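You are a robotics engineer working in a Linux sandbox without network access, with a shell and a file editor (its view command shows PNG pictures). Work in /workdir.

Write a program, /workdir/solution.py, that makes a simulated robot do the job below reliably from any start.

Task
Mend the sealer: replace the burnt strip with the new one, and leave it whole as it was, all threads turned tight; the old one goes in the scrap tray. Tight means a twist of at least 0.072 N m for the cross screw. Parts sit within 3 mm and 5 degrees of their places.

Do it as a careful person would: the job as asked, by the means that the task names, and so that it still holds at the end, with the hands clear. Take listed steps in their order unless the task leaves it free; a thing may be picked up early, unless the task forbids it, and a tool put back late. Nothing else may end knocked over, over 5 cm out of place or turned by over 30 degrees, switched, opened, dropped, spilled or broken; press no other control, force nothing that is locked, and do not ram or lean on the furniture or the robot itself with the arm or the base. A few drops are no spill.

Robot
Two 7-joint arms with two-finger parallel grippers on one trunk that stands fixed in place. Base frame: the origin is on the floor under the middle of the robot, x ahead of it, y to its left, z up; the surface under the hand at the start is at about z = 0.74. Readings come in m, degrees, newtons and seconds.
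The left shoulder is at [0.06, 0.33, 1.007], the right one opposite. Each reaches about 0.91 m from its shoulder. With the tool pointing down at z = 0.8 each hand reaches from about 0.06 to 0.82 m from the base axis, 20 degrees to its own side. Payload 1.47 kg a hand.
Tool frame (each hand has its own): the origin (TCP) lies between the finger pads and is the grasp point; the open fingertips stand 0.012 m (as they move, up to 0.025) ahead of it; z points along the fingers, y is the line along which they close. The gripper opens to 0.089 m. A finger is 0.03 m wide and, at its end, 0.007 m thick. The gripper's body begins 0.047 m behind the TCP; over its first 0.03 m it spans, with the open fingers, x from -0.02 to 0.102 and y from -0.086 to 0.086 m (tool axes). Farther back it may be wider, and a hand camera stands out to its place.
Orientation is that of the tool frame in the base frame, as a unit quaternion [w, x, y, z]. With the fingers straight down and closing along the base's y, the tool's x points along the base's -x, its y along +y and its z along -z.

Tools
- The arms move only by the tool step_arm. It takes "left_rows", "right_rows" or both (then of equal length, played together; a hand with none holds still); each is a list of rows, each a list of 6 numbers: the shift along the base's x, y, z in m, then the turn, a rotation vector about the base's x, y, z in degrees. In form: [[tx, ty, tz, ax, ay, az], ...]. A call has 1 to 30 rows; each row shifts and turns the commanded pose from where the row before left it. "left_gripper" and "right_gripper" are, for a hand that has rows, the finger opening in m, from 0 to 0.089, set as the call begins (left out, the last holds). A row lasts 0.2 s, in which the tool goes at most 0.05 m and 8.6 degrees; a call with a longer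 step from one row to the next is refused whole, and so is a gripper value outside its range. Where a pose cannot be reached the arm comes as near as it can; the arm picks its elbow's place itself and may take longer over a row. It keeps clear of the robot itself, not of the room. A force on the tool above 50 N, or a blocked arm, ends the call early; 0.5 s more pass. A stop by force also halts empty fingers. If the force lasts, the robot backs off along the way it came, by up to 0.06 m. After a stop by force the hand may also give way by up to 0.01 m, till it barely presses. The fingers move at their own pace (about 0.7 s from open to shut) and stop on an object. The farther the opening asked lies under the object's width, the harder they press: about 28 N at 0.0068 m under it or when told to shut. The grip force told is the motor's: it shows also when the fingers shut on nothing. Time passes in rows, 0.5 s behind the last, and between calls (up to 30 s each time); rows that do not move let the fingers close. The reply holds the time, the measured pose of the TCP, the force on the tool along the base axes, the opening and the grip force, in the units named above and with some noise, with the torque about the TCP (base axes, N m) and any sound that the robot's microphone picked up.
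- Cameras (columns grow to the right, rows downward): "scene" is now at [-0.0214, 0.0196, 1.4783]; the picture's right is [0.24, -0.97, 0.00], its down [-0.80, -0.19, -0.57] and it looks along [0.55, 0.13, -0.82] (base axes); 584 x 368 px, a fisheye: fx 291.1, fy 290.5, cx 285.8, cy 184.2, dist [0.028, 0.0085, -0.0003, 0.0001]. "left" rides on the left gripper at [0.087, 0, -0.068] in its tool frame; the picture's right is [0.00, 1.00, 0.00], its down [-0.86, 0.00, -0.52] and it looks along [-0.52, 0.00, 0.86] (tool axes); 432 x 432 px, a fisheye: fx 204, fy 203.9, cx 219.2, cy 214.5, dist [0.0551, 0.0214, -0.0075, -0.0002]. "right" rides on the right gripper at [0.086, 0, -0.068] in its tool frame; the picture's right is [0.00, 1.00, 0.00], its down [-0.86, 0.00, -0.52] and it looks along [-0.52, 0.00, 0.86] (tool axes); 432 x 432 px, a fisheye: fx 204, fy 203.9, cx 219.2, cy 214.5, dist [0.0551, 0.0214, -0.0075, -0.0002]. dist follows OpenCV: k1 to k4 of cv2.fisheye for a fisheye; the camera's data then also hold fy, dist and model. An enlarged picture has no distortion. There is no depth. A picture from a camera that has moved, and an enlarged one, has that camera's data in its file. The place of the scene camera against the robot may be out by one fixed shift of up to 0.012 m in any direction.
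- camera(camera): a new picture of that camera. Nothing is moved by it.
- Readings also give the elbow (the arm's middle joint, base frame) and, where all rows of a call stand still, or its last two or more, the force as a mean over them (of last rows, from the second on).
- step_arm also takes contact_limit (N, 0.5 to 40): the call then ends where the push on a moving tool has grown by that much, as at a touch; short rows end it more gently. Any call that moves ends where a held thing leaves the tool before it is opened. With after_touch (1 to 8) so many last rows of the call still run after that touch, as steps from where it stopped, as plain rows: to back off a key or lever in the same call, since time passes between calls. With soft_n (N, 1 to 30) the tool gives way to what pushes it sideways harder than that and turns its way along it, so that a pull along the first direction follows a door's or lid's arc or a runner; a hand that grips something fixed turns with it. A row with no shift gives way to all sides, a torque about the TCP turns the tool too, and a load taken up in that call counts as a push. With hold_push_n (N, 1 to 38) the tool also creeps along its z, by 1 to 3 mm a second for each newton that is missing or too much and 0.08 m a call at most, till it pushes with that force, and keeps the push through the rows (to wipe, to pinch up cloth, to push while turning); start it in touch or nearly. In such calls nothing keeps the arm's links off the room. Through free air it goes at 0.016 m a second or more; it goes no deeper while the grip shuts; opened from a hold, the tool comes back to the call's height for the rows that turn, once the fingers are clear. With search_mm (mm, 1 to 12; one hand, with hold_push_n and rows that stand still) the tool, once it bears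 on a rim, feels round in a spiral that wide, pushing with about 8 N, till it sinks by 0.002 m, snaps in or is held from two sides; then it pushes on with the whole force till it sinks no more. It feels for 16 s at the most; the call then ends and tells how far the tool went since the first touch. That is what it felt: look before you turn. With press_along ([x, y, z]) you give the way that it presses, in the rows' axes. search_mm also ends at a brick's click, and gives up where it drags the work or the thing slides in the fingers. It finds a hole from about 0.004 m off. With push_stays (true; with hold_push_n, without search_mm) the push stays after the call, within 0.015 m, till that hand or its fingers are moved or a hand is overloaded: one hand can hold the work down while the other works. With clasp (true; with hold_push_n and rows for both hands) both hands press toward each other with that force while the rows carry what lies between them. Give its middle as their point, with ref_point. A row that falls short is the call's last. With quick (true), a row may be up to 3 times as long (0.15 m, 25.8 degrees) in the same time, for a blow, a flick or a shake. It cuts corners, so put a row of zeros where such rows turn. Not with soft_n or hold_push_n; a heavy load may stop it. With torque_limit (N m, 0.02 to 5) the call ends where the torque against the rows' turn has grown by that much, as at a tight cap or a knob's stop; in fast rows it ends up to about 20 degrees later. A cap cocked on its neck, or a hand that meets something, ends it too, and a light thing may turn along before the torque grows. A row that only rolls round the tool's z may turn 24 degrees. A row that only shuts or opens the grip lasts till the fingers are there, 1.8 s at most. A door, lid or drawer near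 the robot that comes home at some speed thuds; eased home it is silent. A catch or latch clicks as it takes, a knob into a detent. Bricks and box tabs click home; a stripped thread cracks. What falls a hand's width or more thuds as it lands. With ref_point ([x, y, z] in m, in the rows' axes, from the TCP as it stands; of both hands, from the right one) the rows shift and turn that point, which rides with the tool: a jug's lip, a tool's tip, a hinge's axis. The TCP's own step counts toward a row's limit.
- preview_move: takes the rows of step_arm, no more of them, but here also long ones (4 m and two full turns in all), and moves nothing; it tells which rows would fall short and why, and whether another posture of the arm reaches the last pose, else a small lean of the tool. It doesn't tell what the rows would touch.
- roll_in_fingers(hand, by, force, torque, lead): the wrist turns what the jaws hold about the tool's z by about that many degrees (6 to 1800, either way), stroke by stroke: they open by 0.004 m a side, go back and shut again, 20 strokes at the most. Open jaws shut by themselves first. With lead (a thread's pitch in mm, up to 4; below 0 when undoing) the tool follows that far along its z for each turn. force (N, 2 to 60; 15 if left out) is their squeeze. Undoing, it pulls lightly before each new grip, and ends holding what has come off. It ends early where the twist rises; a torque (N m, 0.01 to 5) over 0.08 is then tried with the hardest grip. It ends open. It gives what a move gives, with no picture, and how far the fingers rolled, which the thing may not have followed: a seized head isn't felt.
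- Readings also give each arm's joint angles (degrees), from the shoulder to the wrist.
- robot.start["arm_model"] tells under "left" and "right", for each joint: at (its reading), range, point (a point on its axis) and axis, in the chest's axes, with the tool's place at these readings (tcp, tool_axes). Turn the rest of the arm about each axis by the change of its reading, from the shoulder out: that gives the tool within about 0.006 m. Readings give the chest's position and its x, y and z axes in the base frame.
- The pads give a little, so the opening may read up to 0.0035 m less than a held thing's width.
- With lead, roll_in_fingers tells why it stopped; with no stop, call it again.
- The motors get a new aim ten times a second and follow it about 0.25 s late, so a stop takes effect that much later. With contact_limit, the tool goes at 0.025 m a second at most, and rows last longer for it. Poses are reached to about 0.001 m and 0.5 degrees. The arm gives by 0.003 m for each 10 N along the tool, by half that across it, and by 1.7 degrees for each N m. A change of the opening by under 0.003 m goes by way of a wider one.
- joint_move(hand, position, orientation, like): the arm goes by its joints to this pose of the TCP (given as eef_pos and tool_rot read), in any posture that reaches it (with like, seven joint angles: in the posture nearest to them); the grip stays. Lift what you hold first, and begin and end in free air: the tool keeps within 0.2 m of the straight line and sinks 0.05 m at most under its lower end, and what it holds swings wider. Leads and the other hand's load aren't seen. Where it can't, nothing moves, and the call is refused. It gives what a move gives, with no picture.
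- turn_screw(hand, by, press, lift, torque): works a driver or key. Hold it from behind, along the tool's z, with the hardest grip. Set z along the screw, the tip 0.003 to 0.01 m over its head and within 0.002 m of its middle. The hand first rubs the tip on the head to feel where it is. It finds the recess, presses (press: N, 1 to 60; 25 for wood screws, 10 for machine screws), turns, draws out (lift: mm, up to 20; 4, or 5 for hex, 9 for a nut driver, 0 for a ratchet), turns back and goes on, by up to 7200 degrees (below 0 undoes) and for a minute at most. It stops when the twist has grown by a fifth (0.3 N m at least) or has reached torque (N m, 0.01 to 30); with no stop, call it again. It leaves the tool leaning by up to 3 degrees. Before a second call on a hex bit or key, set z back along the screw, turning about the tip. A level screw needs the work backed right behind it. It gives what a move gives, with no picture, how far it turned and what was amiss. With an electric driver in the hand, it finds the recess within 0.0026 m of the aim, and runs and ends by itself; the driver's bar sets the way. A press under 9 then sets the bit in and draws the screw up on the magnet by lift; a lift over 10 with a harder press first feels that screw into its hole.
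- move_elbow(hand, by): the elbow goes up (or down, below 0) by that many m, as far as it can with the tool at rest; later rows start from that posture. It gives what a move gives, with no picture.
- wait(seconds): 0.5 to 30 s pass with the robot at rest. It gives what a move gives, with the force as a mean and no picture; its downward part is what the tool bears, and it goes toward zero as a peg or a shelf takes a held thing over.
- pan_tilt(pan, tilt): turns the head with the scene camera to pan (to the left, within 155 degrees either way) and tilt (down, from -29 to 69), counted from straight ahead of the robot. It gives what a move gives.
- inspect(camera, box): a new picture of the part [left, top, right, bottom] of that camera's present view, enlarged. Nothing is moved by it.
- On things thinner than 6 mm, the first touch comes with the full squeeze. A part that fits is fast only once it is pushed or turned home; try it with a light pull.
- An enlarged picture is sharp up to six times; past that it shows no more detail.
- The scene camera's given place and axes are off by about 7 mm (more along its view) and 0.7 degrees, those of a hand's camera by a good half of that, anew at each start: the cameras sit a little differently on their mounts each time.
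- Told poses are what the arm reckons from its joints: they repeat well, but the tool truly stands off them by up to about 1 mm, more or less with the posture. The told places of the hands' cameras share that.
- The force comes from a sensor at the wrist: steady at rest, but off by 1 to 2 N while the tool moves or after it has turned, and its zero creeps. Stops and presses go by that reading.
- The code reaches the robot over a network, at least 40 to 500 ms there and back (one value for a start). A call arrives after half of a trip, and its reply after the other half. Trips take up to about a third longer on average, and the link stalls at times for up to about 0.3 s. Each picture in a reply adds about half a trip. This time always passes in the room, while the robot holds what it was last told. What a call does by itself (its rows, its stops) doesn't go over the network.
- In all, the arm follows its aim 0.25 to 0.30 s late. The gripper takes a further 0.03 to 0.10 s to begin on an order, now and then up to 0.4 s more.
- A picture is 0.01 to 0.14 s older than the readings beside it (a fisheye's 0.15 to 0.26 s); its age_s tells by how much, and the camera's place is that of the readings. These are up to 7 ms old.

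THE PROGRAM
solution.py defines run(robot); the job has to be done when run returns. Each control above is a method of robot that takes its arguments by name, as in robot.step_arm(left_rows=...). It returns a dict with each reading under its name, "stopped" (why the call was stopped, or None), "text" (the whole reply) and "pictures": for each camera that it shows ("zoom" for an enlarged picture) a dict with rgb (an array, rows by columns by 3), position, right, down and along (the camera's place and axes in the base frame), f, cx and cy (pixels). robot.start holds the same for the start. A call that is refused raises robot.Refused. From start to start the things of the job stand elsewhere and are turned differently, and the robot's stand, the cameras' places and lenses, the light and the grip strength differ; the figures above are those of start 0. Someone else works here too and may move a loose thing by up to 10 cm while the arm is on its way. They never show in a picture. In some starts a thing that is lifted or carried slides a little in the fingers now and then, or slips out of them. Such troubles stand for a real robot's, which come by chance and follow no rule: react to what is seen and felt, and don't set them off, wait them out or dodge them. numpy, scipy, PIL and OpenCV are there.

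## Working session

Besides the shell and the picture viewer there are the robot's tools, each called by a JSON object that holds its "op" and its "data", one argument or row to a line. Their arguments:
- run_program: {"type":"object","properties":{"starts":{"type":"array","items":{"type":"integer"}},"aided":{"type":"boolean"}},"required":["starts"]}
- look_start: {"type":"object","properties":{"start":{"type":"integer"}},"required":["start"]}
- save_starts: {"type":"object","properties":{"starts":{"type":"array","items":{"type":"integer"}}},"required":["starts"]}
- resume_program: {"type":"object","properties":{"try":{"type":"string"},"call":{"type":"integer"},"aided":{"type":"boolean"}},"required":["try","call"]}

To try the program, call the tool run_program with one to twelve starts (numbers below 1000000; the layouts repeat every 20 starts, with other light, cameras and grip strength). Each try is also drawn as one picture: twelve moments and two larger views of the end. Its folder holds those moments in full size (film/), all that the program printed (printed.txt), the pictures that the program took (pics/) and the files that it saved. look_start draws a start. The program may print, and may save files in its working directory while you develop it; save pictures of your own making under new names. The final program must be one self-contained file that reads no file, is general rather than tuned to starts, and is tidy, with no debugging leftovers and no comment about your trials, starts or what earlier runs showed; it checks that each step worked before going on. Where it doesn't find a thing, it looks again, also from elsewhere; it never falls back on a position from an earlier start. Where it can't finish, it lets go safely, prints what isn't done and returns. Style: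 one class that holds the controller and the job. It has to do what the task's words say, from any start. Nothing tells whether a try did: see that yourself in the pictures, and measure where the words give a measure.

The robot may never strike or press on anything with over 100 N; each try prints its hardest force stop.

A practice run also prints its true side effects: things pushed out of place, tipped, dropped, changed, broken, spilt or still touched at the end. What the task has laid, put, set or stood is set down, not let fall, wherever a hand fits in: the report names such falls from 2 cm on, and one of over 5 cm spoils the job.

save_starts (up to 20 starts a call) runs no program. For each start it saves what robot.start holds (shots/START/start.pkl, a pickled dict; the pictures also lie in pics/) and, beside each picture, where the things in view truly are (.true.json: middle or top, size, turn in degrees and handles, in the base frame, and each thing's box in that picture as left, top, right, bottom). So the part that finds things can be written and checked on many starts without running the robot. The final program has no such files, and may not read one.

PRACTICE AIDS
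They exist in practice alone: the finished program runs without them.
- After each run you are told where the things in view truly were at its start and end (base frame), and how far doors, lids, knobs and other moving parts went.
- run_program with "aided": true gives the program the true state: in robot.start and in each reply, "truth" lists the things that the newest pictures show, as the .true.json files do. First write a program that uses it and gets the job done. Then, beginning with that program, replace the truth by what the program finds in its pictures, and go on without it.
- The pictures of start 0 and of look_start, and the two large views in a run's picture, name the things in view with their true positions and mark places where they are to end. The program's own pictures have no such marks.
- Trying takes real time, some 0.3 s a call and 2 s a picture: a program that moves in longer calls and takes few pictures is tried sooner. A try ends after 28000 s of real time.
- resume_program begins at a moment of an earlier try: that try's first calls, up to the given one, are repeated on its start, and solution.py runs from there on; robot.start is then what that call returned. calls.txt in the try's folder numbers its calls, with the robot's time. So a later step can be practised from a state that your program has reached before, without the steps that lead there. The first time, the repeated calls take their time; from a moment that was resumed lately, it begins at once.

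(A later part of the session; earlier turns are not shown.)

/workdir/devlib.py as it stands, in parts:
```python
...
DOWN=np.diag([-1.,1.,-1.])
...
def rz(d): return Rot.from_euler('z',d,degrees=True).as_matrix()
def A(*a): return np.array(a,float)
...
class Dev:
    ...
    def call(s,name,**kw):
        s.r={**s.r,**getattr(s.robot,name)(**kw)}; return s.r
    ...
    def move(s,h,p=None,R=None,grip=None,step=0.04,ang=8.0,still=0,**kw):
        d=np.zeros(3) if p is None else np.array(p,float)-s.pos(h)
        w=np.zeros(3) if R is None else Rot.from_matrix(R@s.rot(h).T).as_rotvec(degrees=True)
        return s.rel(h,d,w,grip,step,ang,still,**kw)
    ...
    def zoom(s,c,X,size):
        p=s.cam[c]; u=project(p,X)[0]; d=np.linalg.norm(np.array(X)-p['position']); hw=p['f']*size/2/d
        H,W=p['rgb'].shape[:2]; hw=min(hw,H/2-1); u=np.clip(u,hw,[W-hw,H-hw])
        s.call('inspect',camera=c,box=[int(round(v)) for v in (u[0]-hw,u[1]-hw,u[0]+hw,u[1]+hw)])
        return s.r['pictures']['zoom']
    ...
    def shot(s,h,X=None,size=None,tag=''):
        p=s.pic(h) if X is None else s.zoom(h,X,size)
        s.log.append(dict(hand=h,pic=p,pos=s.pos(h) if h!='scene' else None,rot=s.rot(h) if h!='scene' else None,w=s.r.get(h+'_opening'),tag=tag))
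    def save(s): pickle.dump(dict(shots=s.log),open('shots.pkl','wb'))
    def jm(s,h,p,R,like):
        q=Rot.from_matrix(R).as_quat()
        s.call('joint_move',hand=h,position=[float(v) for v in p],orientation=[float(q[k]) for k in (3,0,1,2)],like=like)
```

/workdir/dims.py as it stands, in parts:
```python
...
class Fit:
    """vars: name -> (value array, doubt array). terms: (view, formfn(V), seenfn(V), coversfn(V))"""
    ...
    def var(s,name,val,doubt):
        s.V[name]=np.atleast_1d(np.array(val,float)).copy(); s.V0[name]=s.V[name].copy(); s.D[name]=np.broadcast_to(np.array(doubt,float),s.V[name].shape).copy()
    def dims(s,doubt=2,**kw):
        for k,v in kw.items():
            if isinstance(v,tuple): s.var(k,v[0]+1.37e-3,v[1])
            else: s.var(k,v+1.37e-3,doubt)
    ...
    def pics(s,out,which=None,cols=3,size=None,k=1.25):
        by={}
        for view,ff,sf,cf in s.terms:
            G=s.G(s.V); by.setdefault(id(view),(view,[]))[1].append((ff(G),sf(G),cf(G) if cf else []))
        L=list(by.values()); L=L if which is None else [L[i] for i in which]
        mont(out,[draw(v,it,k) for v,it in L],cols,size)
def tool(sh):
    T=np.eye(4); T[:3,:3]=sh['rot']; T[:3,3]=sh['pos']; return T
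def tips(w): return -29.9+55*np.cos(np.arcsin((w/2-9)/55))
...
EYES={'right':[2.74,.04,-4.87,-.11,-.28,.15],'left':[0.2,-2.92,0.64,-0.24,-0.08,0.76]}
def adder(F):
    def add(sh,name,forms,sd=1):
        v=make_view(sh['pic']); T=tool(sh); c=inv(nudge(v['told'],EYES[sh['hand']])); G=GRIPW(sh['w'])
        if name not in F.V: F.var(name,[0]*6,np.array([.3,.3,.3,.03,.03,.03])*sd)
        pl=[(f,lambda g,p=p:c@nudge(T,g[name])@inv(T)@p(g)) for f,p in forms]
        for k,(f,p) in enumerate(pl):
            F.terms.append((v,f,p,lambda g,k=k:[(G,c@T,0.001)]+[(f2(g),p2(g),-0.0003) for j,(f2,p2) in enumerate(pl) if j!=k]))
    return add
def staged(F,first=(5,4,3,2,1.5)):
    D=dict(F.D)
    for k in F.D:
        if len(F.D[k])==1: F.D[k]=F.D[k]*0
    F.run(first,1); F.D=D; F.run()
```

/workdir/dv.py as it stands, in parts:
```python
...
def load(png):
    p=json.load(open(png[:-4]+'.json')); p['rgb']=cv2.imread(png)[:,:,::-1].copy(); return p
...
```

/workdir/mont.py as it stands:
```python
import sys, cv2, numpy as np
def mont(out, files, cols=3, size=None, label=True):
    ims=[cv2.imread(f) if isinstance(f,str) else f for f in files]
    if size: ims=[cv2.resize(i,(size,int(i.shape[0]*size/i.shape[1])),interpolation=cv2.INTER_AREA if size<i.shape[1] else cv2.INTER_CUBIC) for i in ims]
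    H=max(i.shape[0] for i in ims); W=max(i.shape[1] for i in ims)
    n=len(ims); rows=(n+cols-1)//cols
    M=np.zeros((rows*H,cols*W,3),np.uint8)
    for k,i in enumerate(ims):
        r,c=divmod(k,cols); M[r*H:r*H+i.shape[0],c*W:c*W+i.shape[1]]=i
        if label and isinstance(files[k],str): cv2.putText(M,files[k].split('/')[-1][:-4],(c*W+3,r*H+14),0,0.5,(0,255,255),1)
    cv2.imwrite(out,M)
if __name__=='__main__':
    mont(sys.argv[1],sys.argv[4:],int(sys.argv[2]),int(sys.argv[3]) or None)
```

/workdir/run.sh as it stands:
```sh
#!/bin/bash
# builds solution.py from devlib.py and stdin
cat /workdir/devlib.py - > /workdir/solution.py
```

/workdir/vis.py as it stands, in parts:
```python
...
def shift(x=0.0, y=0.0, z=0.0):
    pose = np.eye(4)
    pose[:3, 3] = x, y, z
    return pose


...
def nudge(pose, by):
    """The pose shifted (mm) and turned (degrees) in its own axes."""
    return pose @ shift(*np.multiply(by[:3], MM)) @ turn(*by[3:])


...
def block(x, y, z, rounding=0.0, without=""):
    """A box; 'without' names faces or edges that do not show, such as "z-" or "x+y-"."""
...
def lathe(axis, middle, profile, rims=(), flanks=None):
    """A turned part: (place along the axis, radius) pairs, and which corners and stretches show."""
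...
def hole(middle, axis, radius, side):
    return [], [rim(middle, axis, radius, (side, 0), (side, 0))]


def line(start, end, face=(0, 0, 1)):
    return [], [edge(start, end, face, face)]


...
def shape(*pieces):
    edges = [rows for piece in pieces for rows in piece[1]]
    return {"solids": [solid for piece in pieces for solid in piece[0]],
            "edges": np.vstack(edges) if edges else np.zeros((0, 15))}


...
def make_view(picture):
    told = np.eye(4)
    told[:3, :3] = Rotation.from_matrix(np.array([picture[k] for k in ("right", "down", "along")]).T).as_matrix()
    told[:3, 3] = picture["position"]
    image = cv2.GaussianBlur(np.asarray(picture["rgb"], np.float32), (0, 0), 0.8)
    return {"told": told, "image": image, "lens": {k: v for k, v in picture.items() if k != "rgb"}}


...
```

View /workdir/v/a.png

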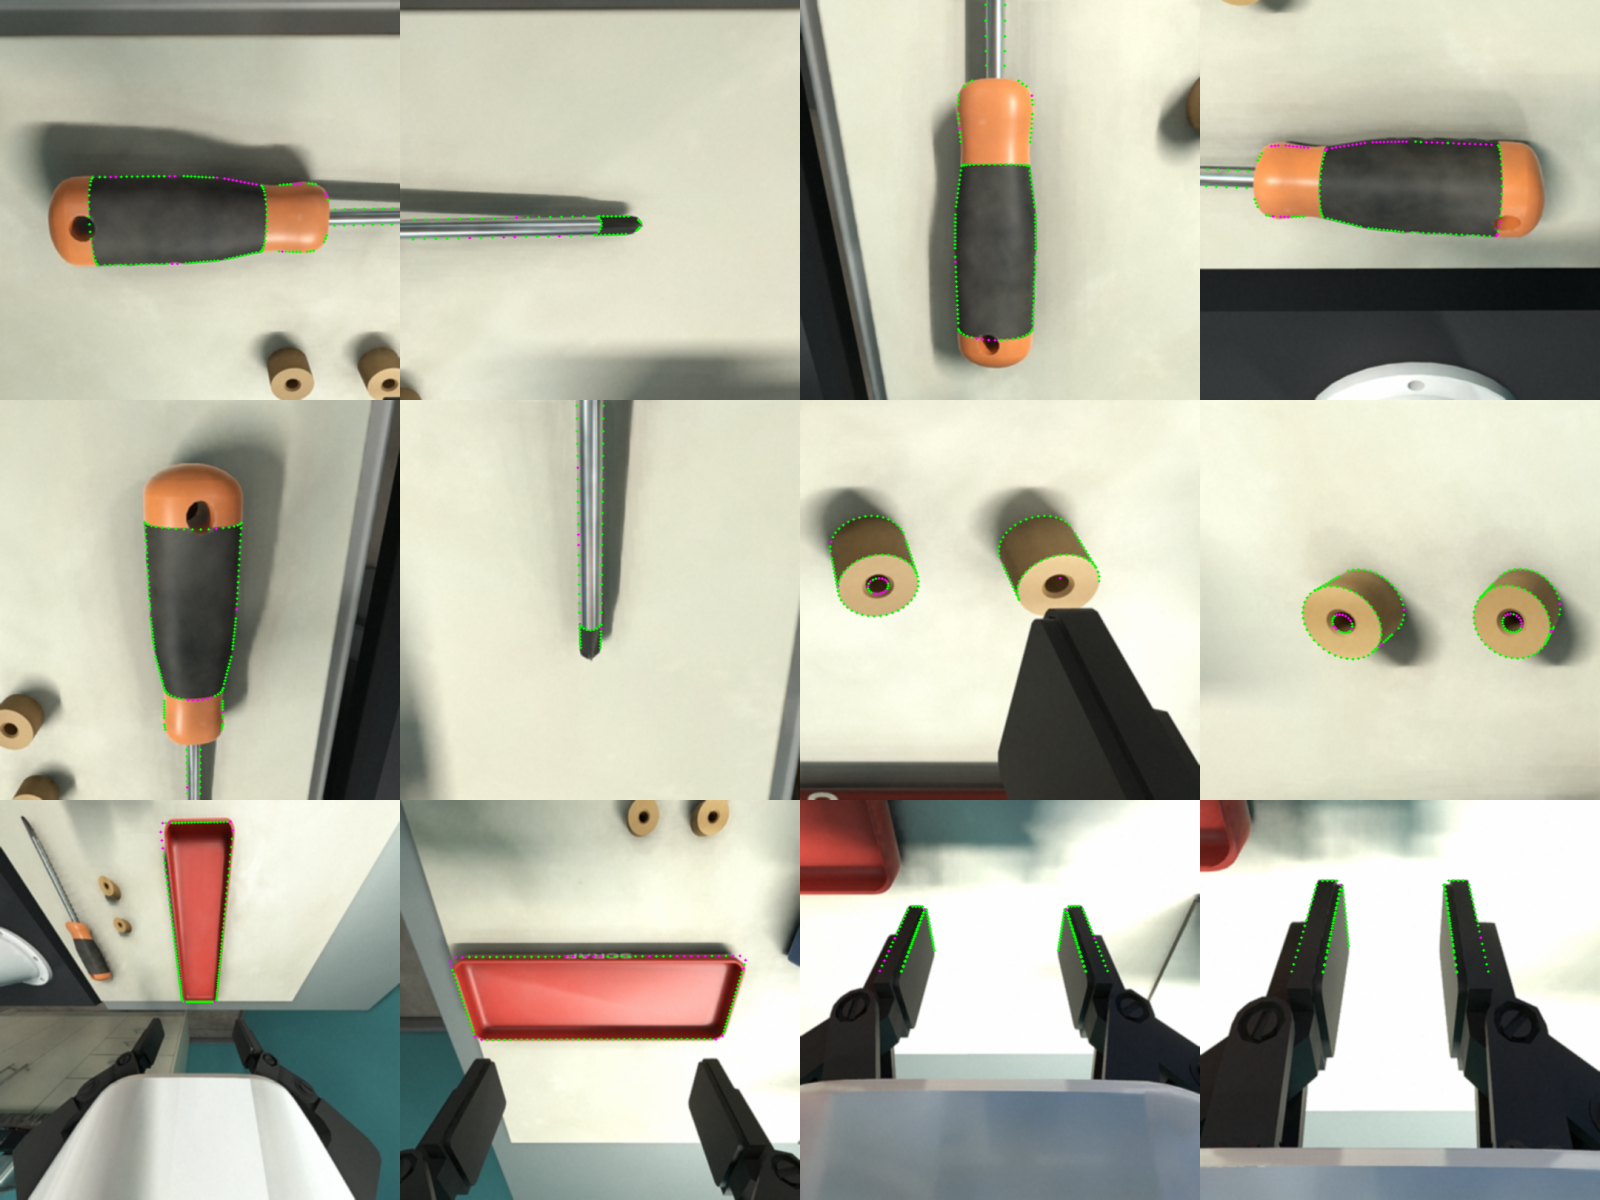

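```bash
cd /workdir && cd runs/012_start0/pics && python3 ../../../mont.py ../../../v/a.png 5 320 208_zoom.png 214_zoom.png 218_zoom.png 221_zoom.png 229_zoom.png 232_zoom.png 236_zoom.png 240_zoom.png 247_zoom.png 251_zoom.png 254_zoom.png 262_zoom.png 265_zoom.png 269_zoom.png 273_zoom.png; cd /workdir; python3 - <<'EOF'
from dims import *
import glob
for f in sorted(glob.glob('runs/012_start0/pics/*zoom.png')):
    v=make_view(load(f)); 
    R=v['told'][:3,:3]; 
    print(f[-12:], (v['told'][:3,3]*1000), round(v['lens']['f']))
S=pickle.load(open('runs/016_start0/shots.pkl','rb'))['shots']
np.set_printoptions(precision=5)
for i in (22,34): print(inv(tool(S[i]))@make_view(S[i]['pic'])['told'])
EOF
```

```text
208_zoom.png [401.7  -8.4 971.4] 1166
214_zoom.png [402.1  -7.8 924.4] 1071
218_zoom.png [401.7  -7.9 912.7] 1233
221_zoom.png [401.6  -7.9 942.4] 1263
229_zoom.png [ 339.9 -194.7  874.4] 1361
232_zoom.png [ 340.3 -194.9  870.6] 1336
236_zoom.png [ 340.1 -194.8  890.2] 1524
240_zoom.png [402.7 239.2 970.4] 1217
247_zoom.png [402.3 240.1 923.7] 1112
251_zoom.png [402.6 240.2 912.3] 1274
254_zoom.png [402.9 240.2 942.8] 1336
262_zoom.png [ 340.7 -138.   875.4] 1430
265_zoom.png [ 341.2 -137.9  869.3] 1366
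269_zoom.png [ 340.8 -138.9  889.2] 1563
273_zoom.png [404.1 115.9 980.9] 712
[[-0.00019 -0.85575 -0.5174   0.08617]
 [ 1.       0.00046 -0.00113  0.00017]
 [ 0.0012  -0.5174   0.85575 -0.06707]
 [ 0.       0.       0.       1.     ]]
[[ 0.00026 -0.85541 -0.51795  0.0872 ]
 [ 1.       0.00025  0.00008  0.     ]
 [ 0.00006 -0.51795  0.85541 -0.0664 ]
 [ 0.       0.       0.       1.     ]]
```

View /workdir/v/a.png

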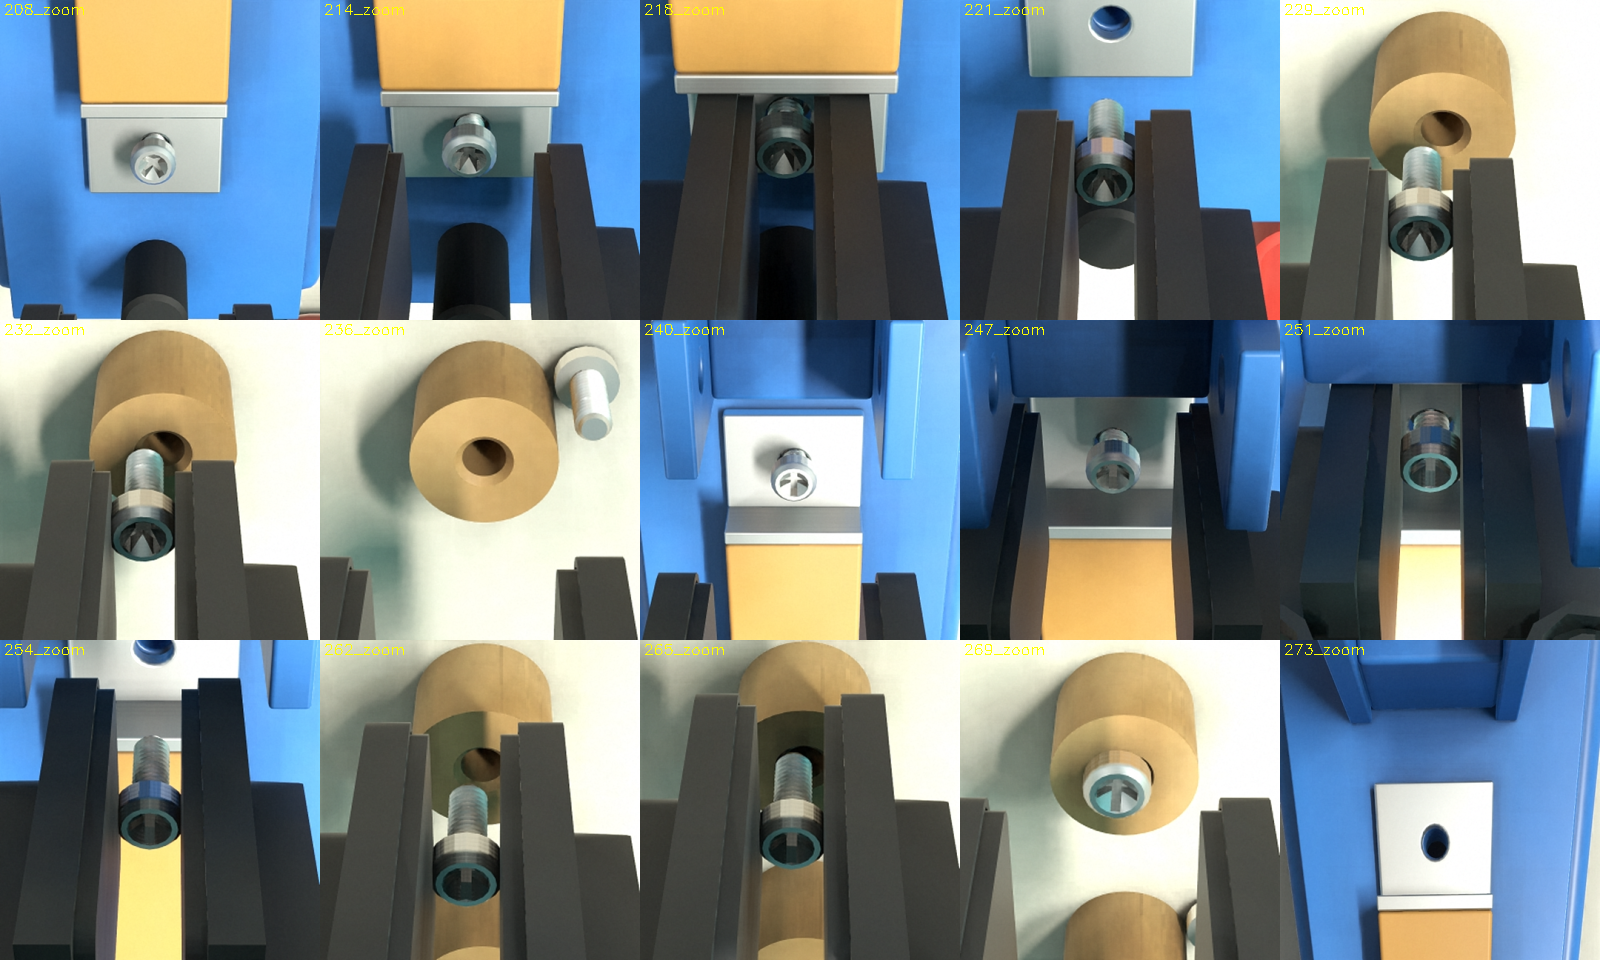

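```bash
cd /workdir && cat > fit4.py <<'EOF'
from dims import *
S=pickle.load(open('runs/016_start0/shots.pkl','rb'))['shots']; S3=pickle.load(open('runs/013_start0/shots.pkl','rb'))['shots']
M=np.array([ (inv(tool(s))@make_view(s['pic'])['told'])[:3,3]*1000 for s in S if s['hand']=='right']); print(M.min(0),M.max(0))
M=np.array([ (inv(tool(s))@make_view(s['pic'])['told'])[:3,3]*1000 for s in S if s['hand']=='left']); print(M.min(0),M.max(0))
MOUNT=inv(tool(S[22]))@make_view(S[22]['pic'])['told']
def png(n,w):
    p=load(f'runs/012_start0/pics/{n}_zoom.png'); T=make_view(p)['told']@inv(MOUNT); return dict(hand='right',pic=p,pos=T[:3,3],rot=T[:3,:3],w=w)
def cover(g):
    P=[block((-g.ox,g.ox),(-g.oy,g.oy),(0,g.oz),0,"z- y+ y-")]
    for s in (-1,1): P+=[block((-g.wx,g.wx),sorted((s*g.oy,s*g.wy)),(0,g.wz),0,"z-"),block((-g.tx,g.tx),sorted((s*g.wy,s*g.ty)),(0,g.tz),0,"z-"),hole((0,s*118,g.tz),2,g.th,1)]
    return shape(*P)
def screw(g): return shape(lathe(2,(0,0,0),[(-12,g.q0),(-g.q1,g.sr),(0,g.sr),(0,g.hr),(g.h1,g.hr),(g.h2,g.hr2)],rims=(0,3,4,5)))
def strip(g): return shape(block((-g.sx,g.sx),(-g.sy,g.sy),(0,8),g.srr),*[hole((0,s*92,8),2,g.sh,1) for s in (-1,1)],block((-g.lx,g.lx),(-g.ly,g.ly),(7,8),0,"z- x+y+ x+y- x-y+ x-y-"))
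F=Fit(); add=adder(F)
F.dims(1,ox=13.5,oy=104,oz=11.5,wx=14,wy=107,wz=12,tx=14,ty=129,tz=(3,.2),th=3.3,q0=2,q1=11.5,sr=2.5,hr=4.5,h1=3,h2=(4,.1),hr2=3.6,sx=8,sy=100,srr=(.3,.2),sh=3,lx=1.75,ly=86)
B=shift(.4026,.0296,.814)
F.var('cR',[0]*6,[1,1,.2,0,0,.3]); F.var('cL',[0]*6,[1,1,.2,0,0,.3]); F.var('cP',[0]*6,[2,2,.3,0,0,1])
C=lambda n,P:(cover,lambda g:nudge(P,g[n]))
def SC(n,P,d): F.var(n,[0]*6,d); return (screw,lambda g:nudge(P,g[n]))
s1=SC('s1',B@shift(0,-.118,.008),[1,1,1,0,0,0]); s2=SC('s2',B@shift(0,.118,.008),[1,1,1,0,0,0]); s3=SC('s3',B@shift(-.001,.1185,.003),[1,1,.3,0,0,0])
add(png(208,.02),'_a',[C('cR',B),s1]); add(png(214,.02),'_b',[C('cR',B),s1]); add(png(240,.02),'_c',[C('cR',B),s2]); add(png(273,.04),'_d',[C('cR',B)])
add(S[85],'_e',[C('cL',B@shift(-.001,.0005)),s3]); add(S3[0],'_f',[C('cR',B)]); add(S3[24],'_g',[C('cP',shift(.497,.03,.752))]); add(S3[22],'_h',[C('cP',shift(.497,.03,.752))])
for n,dy in ((221,-6.5),(229,-6.5),(254,5.5),(262,5.5)):
    sh=png(n,.009); add(sh,f'_{n}',[SC(f'_s{n}',shift(*(sh['pos']+(0,-dy*MM,-.0235))),[1,1,1,0,0,0])])
F.var('ns',[0]*6,[1,1,.3,0,0,.3]); F.var('bs',[0]*6,[1,1,.3,0,0,.3])
for i,n in ((34,0),(35,0),(38,1),(39,1),(42,2),(43,2)): add(S[i],f'_n{n}',[(strip,lambda g:nudge(shift(.272,.3,.76),g.ns))])
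for i in (6,8): add(S3[i],f'_o{i}',[(strip,lambda g:nudge(B,g.bs))])
def fingers(g,w):
    w*=1000; t=tips(w); P=[]
    for s in (-1,1):
        P+=[line((-9,s*(w/2+g.p0),t-g.a),(9,s*(w/2+g.p0),t-g.a),(0,-s,0)),line((-g.b,s*(w/2+g.p0),t-30),(-g.b,s*(w/2+g.p0),t-8),(0,-s,0)),
            line((15,s*(w/2+g.d),t-13),(15,s*(w/2+g.d),t-5),(1,0,0)),line((g.e,s*(w/2+2.8),t-1),(g.e,s*(w/2+6.6),t-1),(1,0,0))]
    return shape(*P)
F.dims(1,p0=0.1,a=(2.5,1),b=14.4,d=7.2,e=13.7)
for i in (24,26,28):
    v=make_view(S[i]['pic']); c=inv(nudge(v['told'],EYES['right']))@tool(S[i])
    F.terms.append((v,lambda g,w=S[i]['w']:fingers(g,w),lambda g,c=c:c,None))
staged(F,(2,1.5,1)); F.pics('v/a.png',[0,2,3,4,5,6,8,9,10,12,14,18,19,21,22],5,320)
for k in F.V:
    if k.startswith('_s'): print(k,F.V[k])
EOF
python3 fit4.py
```

```text
[ 86.17  -0.27 -67.5 ] [ 86.83   0.17 -66.77]
[ 85.4   -0.3  -66.87] [ 88.23   1.08 -65.9 ]
ox=13.93(0.06) oy=104.11(0.07) oz=11.75(0.22) wx=13.95(0.05) wy=107.21(0.07) wz=11.99(0.19) tx=13.88(0.04) ty=128.73(0.08) tz=3.00(0.17) th=3.30(0.05) q0=2.00(1.00) q1=11.50(1.00) sr=2.51(0.05) hr=4.51(0.03) h1=2.92(0.10) h2=4.05(0.07) hr2=3.62(0.03) sx=8.01(0.04) sy=100.07(0.08) srr=0.34(0.14) sh=2.70(0.04) lx=1.53(0.04) ly=86.33(0.10) p0=-0.11(0.10) a=2.77(0.45) b=13.42(0.49) d=6.83(0.10) e=13.91(0.13)
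cR [-0.29 -0.32  0.04  0.    0.   -0.06] sd [0.14 0.15 0.17 0.   0.   0.05]
cL [ 0.25  0.01  0.03  0.    0.   -0.03] sd [0.46 0.29 0.19 0.   0.   0.18]
cP [ 0.85 -0.25 -0.13  0.    0.   -0.19] sd [0.38 0.23 0.29 0.   0.   0.1 ]
s1 [-0.6  -0.07  0.12  0.    0.    0.  ] sd [0.17 0.33 0.48 0.   0.   0.  ]
s2 [-0.04 -0.02 -0.09  0.    0.    0.  ] sd [0.17 0.5  0.78 0.   0.   0.  ]
s3 [-0.61  0.04 -0.03  0.    0.    0.  ] sd [0.34 0.29 0.29 0.   0.   0.  ]
ns [-0.64 -0.14  1.21  0.    0.    0.03] sd [0.18 0.18 0.17 0.   0.   0.03]
bs [ 0.29 -0.1  -0.03  0.    0.   -0.06] sd [0.21 0.23 0.29 0.   0.   0.11]
share [0.98 0.97 0.96 0.97 0.98 0.94 1.   0.91 0.61 0.96 0.88 0.82 0.96 1.   1.   0.98 1.   0.91 1.   1.   0.8  0.83 1.   1.   0.81 0.93 1.  ]
_s221 [ 0.05 -0.42  0.71  0.    0.    0.  ]
_s229 [-0.07 -0.62  0.47  0.    0.    0.  ]
_s254 [-0.06 -0.62  0.58  0.    0.    0.  ]
_s262 [-0.06 -0.59  0.63  0.    0.    0.  ]
```

View /workdir/v/a.png

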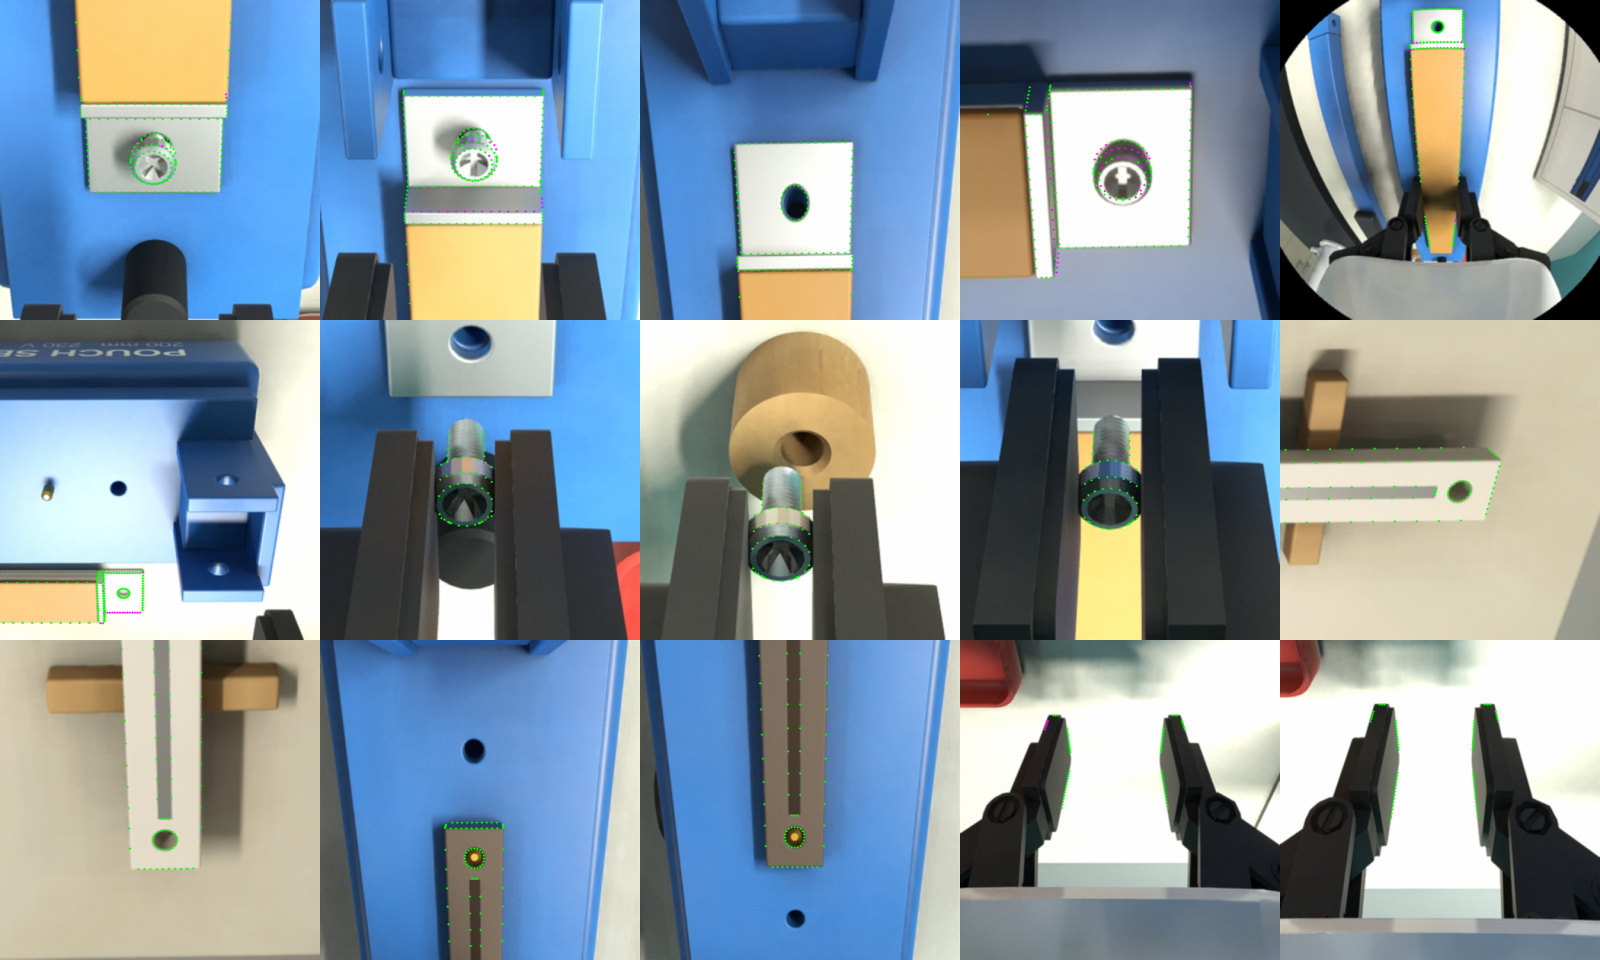

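```bash
cd /workdir
./run.sh <<'EOF'
def run(robot):
    d=Dev(robot)
    q={h:robot.start[h+'_joint angles'] for h in ('left','right')}
    d.jm('left',(.33,.50,1.05),rz(90)@DOWN,[62,-60,-28,120,-30,110,-58]); d.jm('right',(.33,-.50,1.05),rz(-90)@DOWN,[62,-60,-28,120,-30,110,-58])
    log=open('log.txt','w'); print(q,d.r['left_joint angles'],d.r['right_joint angles'],d.r['left_elbow'],d.r['right_elbow'],file=log)
    d.call('pan_tilt',pan=0,tilt=56); d.shot('scene')
    for y in (-.23,.27): d.shot('scene',A(.45,y,.75),.62)
    d.shot('scene',A(.45,.02,.75),.62)
    for h,s in (('left',1),('right',-1)):
        d.move(h,(.40,s*.2+.03,1.05),DOWN,still=2); d.shot(h); d.shot(h,A(.40,s*.25+.03,.75),.45)
        print(h,d.r[h+'_joint angles'],file=log)
        d.move(h,(.33,s*.50,1.05),rz(s*90)@DOWN); print(h,d.r[h+'_joint angles'],file=log)
    d.save()
EOF
```

```text
(no output)
```

{"op": "run_program", "data": {
  "starts": [60,61,62,63,67,73,75,78],
  "aided": true
}}

```text
start 60: the program ran to its end; ended at 20 s after 15 calls; force stops 0; side effects: none; picture: runs/017_start60/film.png
truly, at the start (base frame, m): new strip middle [0.272, 0.3, 0.764], turned -90.0 degrees; strip cover middle [0.402, 0.03, 0.82], turned -90.0 degrees; sealer arm middle [0.402, 0.027, 0.851], turned -90.0 degrees; hinge pin middle [0.395, 0.182, 0.846], turned -90.0 degrees; sealer scrap top [0.48, -0.305, 0.756], turned -90.0 degrees; leaflet middle [0.635, 0.2, 0.885], turned -90.0 degrees; sealer body middle [0.401, 0.03, 0.805], turned -90.0 degrees; sealer board middle [0.467, 0.0, 0.754], turned -90.0 degrees; cross screwdriver middle [0.262, -0.27, 0.767], turned 90.0 degrees; scrap tray middle [0.48, -0.305, 0.762], turned -90.0 degrees
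truly, at the end (base frame, m): new strip middle [0.272, 0.3, 0.764], turned -90.0 degrees; strip cover middle [0.402, 0.03, 0.82], turned -90.0 degrees; sealer arm middle [0.402, 0.027, 0.851], turned -90.0 degrees; hinge pin middle [0.395, 0.182, 0.846], turned -90.0 degrees; sealer scrap top [0.48, -0.305, 0.756], turned -90.0 degrees; cross screwdriver middle [0.262, -0.27, 0.767], turned 90.0 degrees; scrap tray middle [0.48, -0.305, 0.762], turned -90.0 degrees

start 61: the program ran to its end; ended at 24 s after 15 calls; force stops 0; side effects: none; picture: runs/017_start61/film.png
truly, at the start (base frame, m): new strip middle [0.272, 0.35, 0.764], turned -90.0 degrees; strip cover middle [0.402, 0.08, 0.82], turned -90.0 degrees; sealer arm middle [0.402, 0.077, 0.851], turned -90.0 degrees; hinge pin middle [0.395, 0.232, 0.846], turned -90.0 degrees; sealer scrap top [0.48, -0.255, 0.756], turned -90.0 degrees; sealer body middle [0.401, 0.08, 0.805], turned -90.0 degrees; leaflet middle [0.635, 0.25, 0.885], turned -90.0 degrees; sealer board middle [0.467, 0.05, 0.754], turned -90.0 degrees; cross screwdriver middle [0.262, -0.22, 0.767], turned 90.0 degrees; scrap tray middle [0.48, -0.255, 0.762], turned -90.0 degrees
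truly, at the end (base frame, m): new strip middle [0.272, 0.35, 0.764], turned -90.0 degrees; strip cover middle [0.402, 0.08, 0.82], turned -90.0 degrees; sealer arm middle [0.402, 0.077, 0.851], turned -90.0 degrees; hinge pin middle [0.395, 0.232, 0.846], turned -90.0 degrees; sealer scrap top [0.48, -0.255, 0.756], turned -90.0 degrees; cross screwdriver middle [0.262, -0.22, 0.767], turned 90.0 degrees; scrap tray middle [0.48, -0.255, 0.762], turned -90.0 degrees; leaflet middle [0.635, 0.25, 0.885], turned -90.0 degrees

start 62: the program ran to its end; ended at 24 s after 15 calls; force stops 0; side effects: none; picture: runs/017_start62/film.png
truly, at the start (base frame, m): new strip middle [0.322, 0.3, 0.764], turned -90.0 degrees; strip cover middle [0.452, 0.03, 0.82], turned -90.0 degrees; sealer arm middle [0.452, 0.027, 0.851], turned -90.0 degrees; hinge pin middle [0.445, 0.182, 0.846], turned -90.0 degrees; sealer scrap top [0.53, -0.305, 0.756], turned -90.0 degrees; sealer body middle [0.451, 0.03, 0.805], turned -90.0 degrees; leaflet middle [0.685, 0.2, 0.885], turned -90.0 degrees; cross screwdriver middle [0.312, -0.27, 0.767], turned 90.0 degrees; sealer board middle [0.517, 0.0, 0.754], turned -90.0 degrees; scrap tray middle [0.53, -0.305, 0.762], turned -90.0 degrees
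truly, at the end (base frame, m): new strip middle [0.322, 0.3, 0.764], turned -90.0 degrees; strip cover middle [0.452, 0.03, 0.82], turned -90.0 degrees; sealer arm middle [0.452, 0.027, 0.851], turned -90.0 degrees; hinge pin middle [0.445, 0.182, 0.846], turned -90.0 degrees; sealer scrap top [0.53, -0.305, 0.756], turned -90.0 degrees; cross screwdriver middle [0.312, -0.27, 0.767], turned 90.0 degrees; scrap tray middle [0.53, -0.305, 0.762], turned -90.0 degrees

start 63: the program ran to its end; ended at 21 s after 15 calls; force stops 0; side effects: none; picture: runs/017_start63/film.png
truly, at the start (base frame, m): new strip middle [0.272, 0.25, 0.764], turned -90.0 degrees; strip cover middle [0.402, -0.02, 0.82], turned -90.0 degrees; sealer arm middle [0.402, -0.023, 0.851], turned -90.0 degrees; hinge pin middle [0.395, 0.132, 0.846], turned -90.0 degrees; sealer scrap top [0.48, -0.355, 0.756], turned -90.0 degrees; leaflet middle [0.635, 0.15, 0.885], turned -90.0 degrees; sealer body middle [0.4, -0.02, 0.805], turned -90.0 degrees; sealer board middle [0.467, -0.05, 0.754], turned -90.0 degrees; cross screwdriver middle [0.262, -0.32, 0.767], turned 90.0 degrees; scrap tray middle [0.48, -0.355, 0.762], turned -90.0 degrees
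truly, at the end (base frame, m): new strip middle [0.272, 0.25, 0.764], turned -90.0 degrees; strip cover middle [0.402, -0.02, 0.82], turned -90.0 degrees; sealer arm middle [0.402, -0.023, 0.851], turned -90.0 degrees; hinge pin middle [0.395, 0.132, 0.846], turned -90.0 degrees; sealer scrap top [0.48, -0.355, 0.756], turned -90.0 degrees; cross screwdriver middle [0.262, -0.32, 0.767], turned 90.0 degrees; scrap tray middle [0.48, -0.355, 0.762], turned -90.0 degrees

start 67: the program ran to its end; ended at 24 s after 15 calls; force stops 0; side effects: none; picture: runs/017_start67/film.png
truly, at the start (base frame, m): new strip middle [0.272, 0.4, 0.764], turned -90.0 degrees; strip cover middle [0.402, 0.13, 0.82], turned -90.0 degrees; sealer arm middle [0.402, 0.127, 0.851], turned -90.0 degrees; hinge pin middle [0.395, 0.282, 0.846], turned -90.0 degrees; sealer scrap top [0.48, -0.205, 0.756], turned -90.0 degrees; sealer body middle [0.401, 0.13, 0.805], turned -90.0 degrees; sealer board middle [0.467, 0.1, 0.754], turned -90.0 degrees; cross screwdriver middle [0.262, -0.17, 0.767], turned 90.0 degrees; scrap tray middle [0.48, -0.205, 0.762], turned -90.0 degrees; leaflet middle [0.635, 0.3, 0.885], turned -90.0 degrees
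truly, at the end (base frame, m): new strip middle [0.272, 0.4, 0.764], turned -90.0 degrees; strip cover middle [0.402, 0.13, 0.82], turned -90.0 degrees; sealer arm middle [0.402, 0.127, 0.851], turned -90.0 degrees; hinge pin middle [0.395, 0.282, 0.846], turned -90.0 degrees; sealer scrap top [0.48, -0.205, 0.756], turned -90.0 degrees; leaflet middle [0.635, 0.3, 0.885], turned -90.0 degrees; cross screwdriver middle [0.262, -0.17, 0.767], turned 90.0 degrees; scrap tray middle [0.48, -0.205, 0.762], turned -90.0 degrees

start 73: the program ran to its end; ended at 20 s after 15 calls; force stops 0; side effects: none; picture: runs/017_start73/film.png
truly, at the start (base frame, m): new strip middle [0.322, 0.35, 0.764], turned -90.0 degrees; strip cover middle [0.452, 0.08, 0.82], turned -90.0 degrees; sealer arm middle [0.452, 0.077, 0.851], turned -90.0 degrees; hinge pin middle [0.445, 0.232, 0.846], turned -90.0 degrees; sealer scrap top [0.53, -0.255, 0.756], turned -90.0 degrees; sealer body middle [0.45, 0.08, 0.805], turned -90.0 degrees; cross screwdriver middle [0.312, -0.22, 0.767], turned 90.0 degrees
truly, at the end (base frame, m): new strip middle [0.322, 0.35, 0.764], turned -90.0 degrees; strip cover middle [0.452, 0.08, 0.82], turned -90.0 degrees; sealer arm middle [0.452, 0.077, 0.851], turned -90.0 degrees; hinge pin middle [0.445, 0.232, 0.846], turned -90.0 degrees; sealer scrap top [0.53, -0.255, 0.756], turned -90.0 degrees; cross screwdriver middle [0.312, -0.22, 0.767], turned 90.0 degrees; scrap tray middle [0.53, -0.255, 0.762], turned -90.0 degrees

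start 75: the program ran to its end; ended at 20 s after 15 calls; force stops 0; side effects: none; picture: runs/017_start75/film.png
truly, at the start (base frame, m): new strip middle [0.372, 0.25, 0.764], turned -90.0 degrees; strip cover middle [0.502, -0.02, 0.82], turned -90.0 degrees; sealer arm middle [0.502, -0.023, 0.851], turned -90.0 degrees; hinge pin middle [0.495, 0.132, 0.846], turned -90.0 degrees; sealer scrap top [0.58, -0.355, 0.756], turned -90.0 degrees; sealer body middle [0.5, -0.02, 0.805], turned -90.0 degrees; cross screwdriver middle [0.362, -0.32, 0.767], turned 90.0 degrees; sealer board middle [0.567, -0.05, 0.754], turned -90.0 degrees; scrap tray middle [0.58, -0.355, 0.762], turned -90.0 degrees
truly, at the end (base frame, m): new strip middle [0.372, 0.25, 0.764], turned -90.0 degrees; strip cover middle [0.502, -0.02, 0.82], turned -90.0 degrees; sealer arm middle [0.502, -0.023, 0.851], turned -90.0 degrees; hinge pin middle [0.495, 0.132, 0.846], turned -90.0 degrees; sealer scrap top [0.58, -0.355, 0.756], turned -90.0 degrees; cross screwdriver middle [0.362, -0.32, 0.767], turned 90.0 degrees; scrap tray middle [0.58, -0.355, 0.762], turned -90.0 degrees

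start 78: the program ran to its end; ended at 20 s after 15 calls; force stops 0; side effects: none; picture: runs/017_start78/film.png
truly, at the start (base frame, m): new strip middle [0.372, 0.25, 0.764], turned -90.0 degrees; strip cover middle [0.502, -0.02, 0.82], turned -90.0 degrees; sealer arm middle [0.502, -0.023, 0.851], turned -90.0 degrees; hinge pin middle [0.495, 0.132, 0.846], turned -90.0 degrees; sealer scrap top [0.58, -0.355, 0.756], turned -90.0 degrees; sealer body middle [0.5, -0.02, 0.805], turned -90.0 degrees; cross screwdriver middle [0.362, -0.32, 0.767], turned 90.0 degrees; leaflet middle [0.735, 0.15, 0.885], turned -90.0 degrees
truly, at the end (base frame, m): new strip middle [0.372, 0.25, 0.764], turned -90.0 degrees; strip cover middle [0.502, -0.02, 0.82], turned -90.0 degrees; sealer arm middle [0.502, -0.023, 0.851], turned -90.0 degrees; hinge pin middle [0.495, 0.132, 0.846], turned -90.0 degrees; sealer scrap top [0.58, -0.355, 0.756], turned -90.0 degrees; cross screwdriver middle [0.362, -0.32, 0.767], turned 90.0 degrees; scrap tray middle [0.58, -0.355, 0.762], turned -90.0 degrees
```

```bash
cd /workdir && cat runs/017_start60/log.txt runs/017_start75/log.txt; python3 - <<'EOF'
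from dims import *
ims=[]
for n,i in ((60,0),(61,3),(62,1),(63,2),(67,2),(73,3),(75,2),(78,1),(61,4),(63,5),(67,6),(73,7)):
    S=pickle.load(open(f'runs/017_start{n}/shots.pkl','rb'))['shots']; ims.append(S[i]['pic']['rgb'][:,:,::-1])
mont('v/a.png',ims,4,400)
import kin
print(kin.M['left']['point'][:2],kin.M['right']['point'][:2],kin.M['left']['axis'][6],kin.M['right']['axis'][6],kin.M['left']['tool_axes'])
EOF
```

```text
{'left': [84.8, -36.4, -47.7, 117.9, -26.0, 88.7, -136.0], 'right': [57.7, -22.5, -19.3, 107.7, -7.4, 93.6, -140.6]} [55.6, -69.3, -47.0, 127.3, -45.8, 107.0, -72.1] [55.7, -69.1, -47.2, 126.9, -45.5, 107.1, -71.9] [-0.0559, 0.5672, 1.1441] [-0.0551, -0.567, 1.145]
left [103.8, -61.0, -52.2, 122.4, -44.6, 101.2, -118.9]
left [55.5, -69.2, -47.1, 127.1, -45.6, 106.9, -72.0]
right [110.9, -54.2, -55.3, 120.0, -42.3, 96.1, -115.2]
right [54.7, -68.8, -47.0, 127.4, -45.4, 106.2, -72.3]
{'left': [63.0, -26.8, -23.9, 116.3, -10.7, 88.5, -138.1], 'right': [58.3, -27.0, -21.0, 120.5, -9.4, 85.0, -139.8]} [55.5, -69.2, -46.9, 127.4, -45.7, 107.0, -72.0] [55.5, -69.2, -47.2, 127.2, -45.6, 106.9, -71.9] [-0.056, 0.5668, 1.145] [-0.056, -0.5669, 1.144]
left [103.1, -60.6, -52.3, 122.6, -44.5, 100.5, -119.7]
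left [55.3, -69.1, -47.0, 127.2, -45.5, 106.9, -71.9]
right [110.8, -54.0, -55.5, 119.8, -41.9, 96.1, -115.0]
right [55.4, -69.2, -46.9, 127.3, -45.7, 107.0, -72.2]
[[0.06, 0.33, 0.0], [0.06, 0.33, 0.0]] [[0.06, -0.33, 0.0], [0.06, -0.33, 0.0]] [0.0, -0.0001, 1.0] [-0.0006, 0.0001, -1.0] [[-1.0, 0.0001, 0.0], [0.0001, 1.0, 0.0001], [0.0, 0.0001, -1.0]]
```

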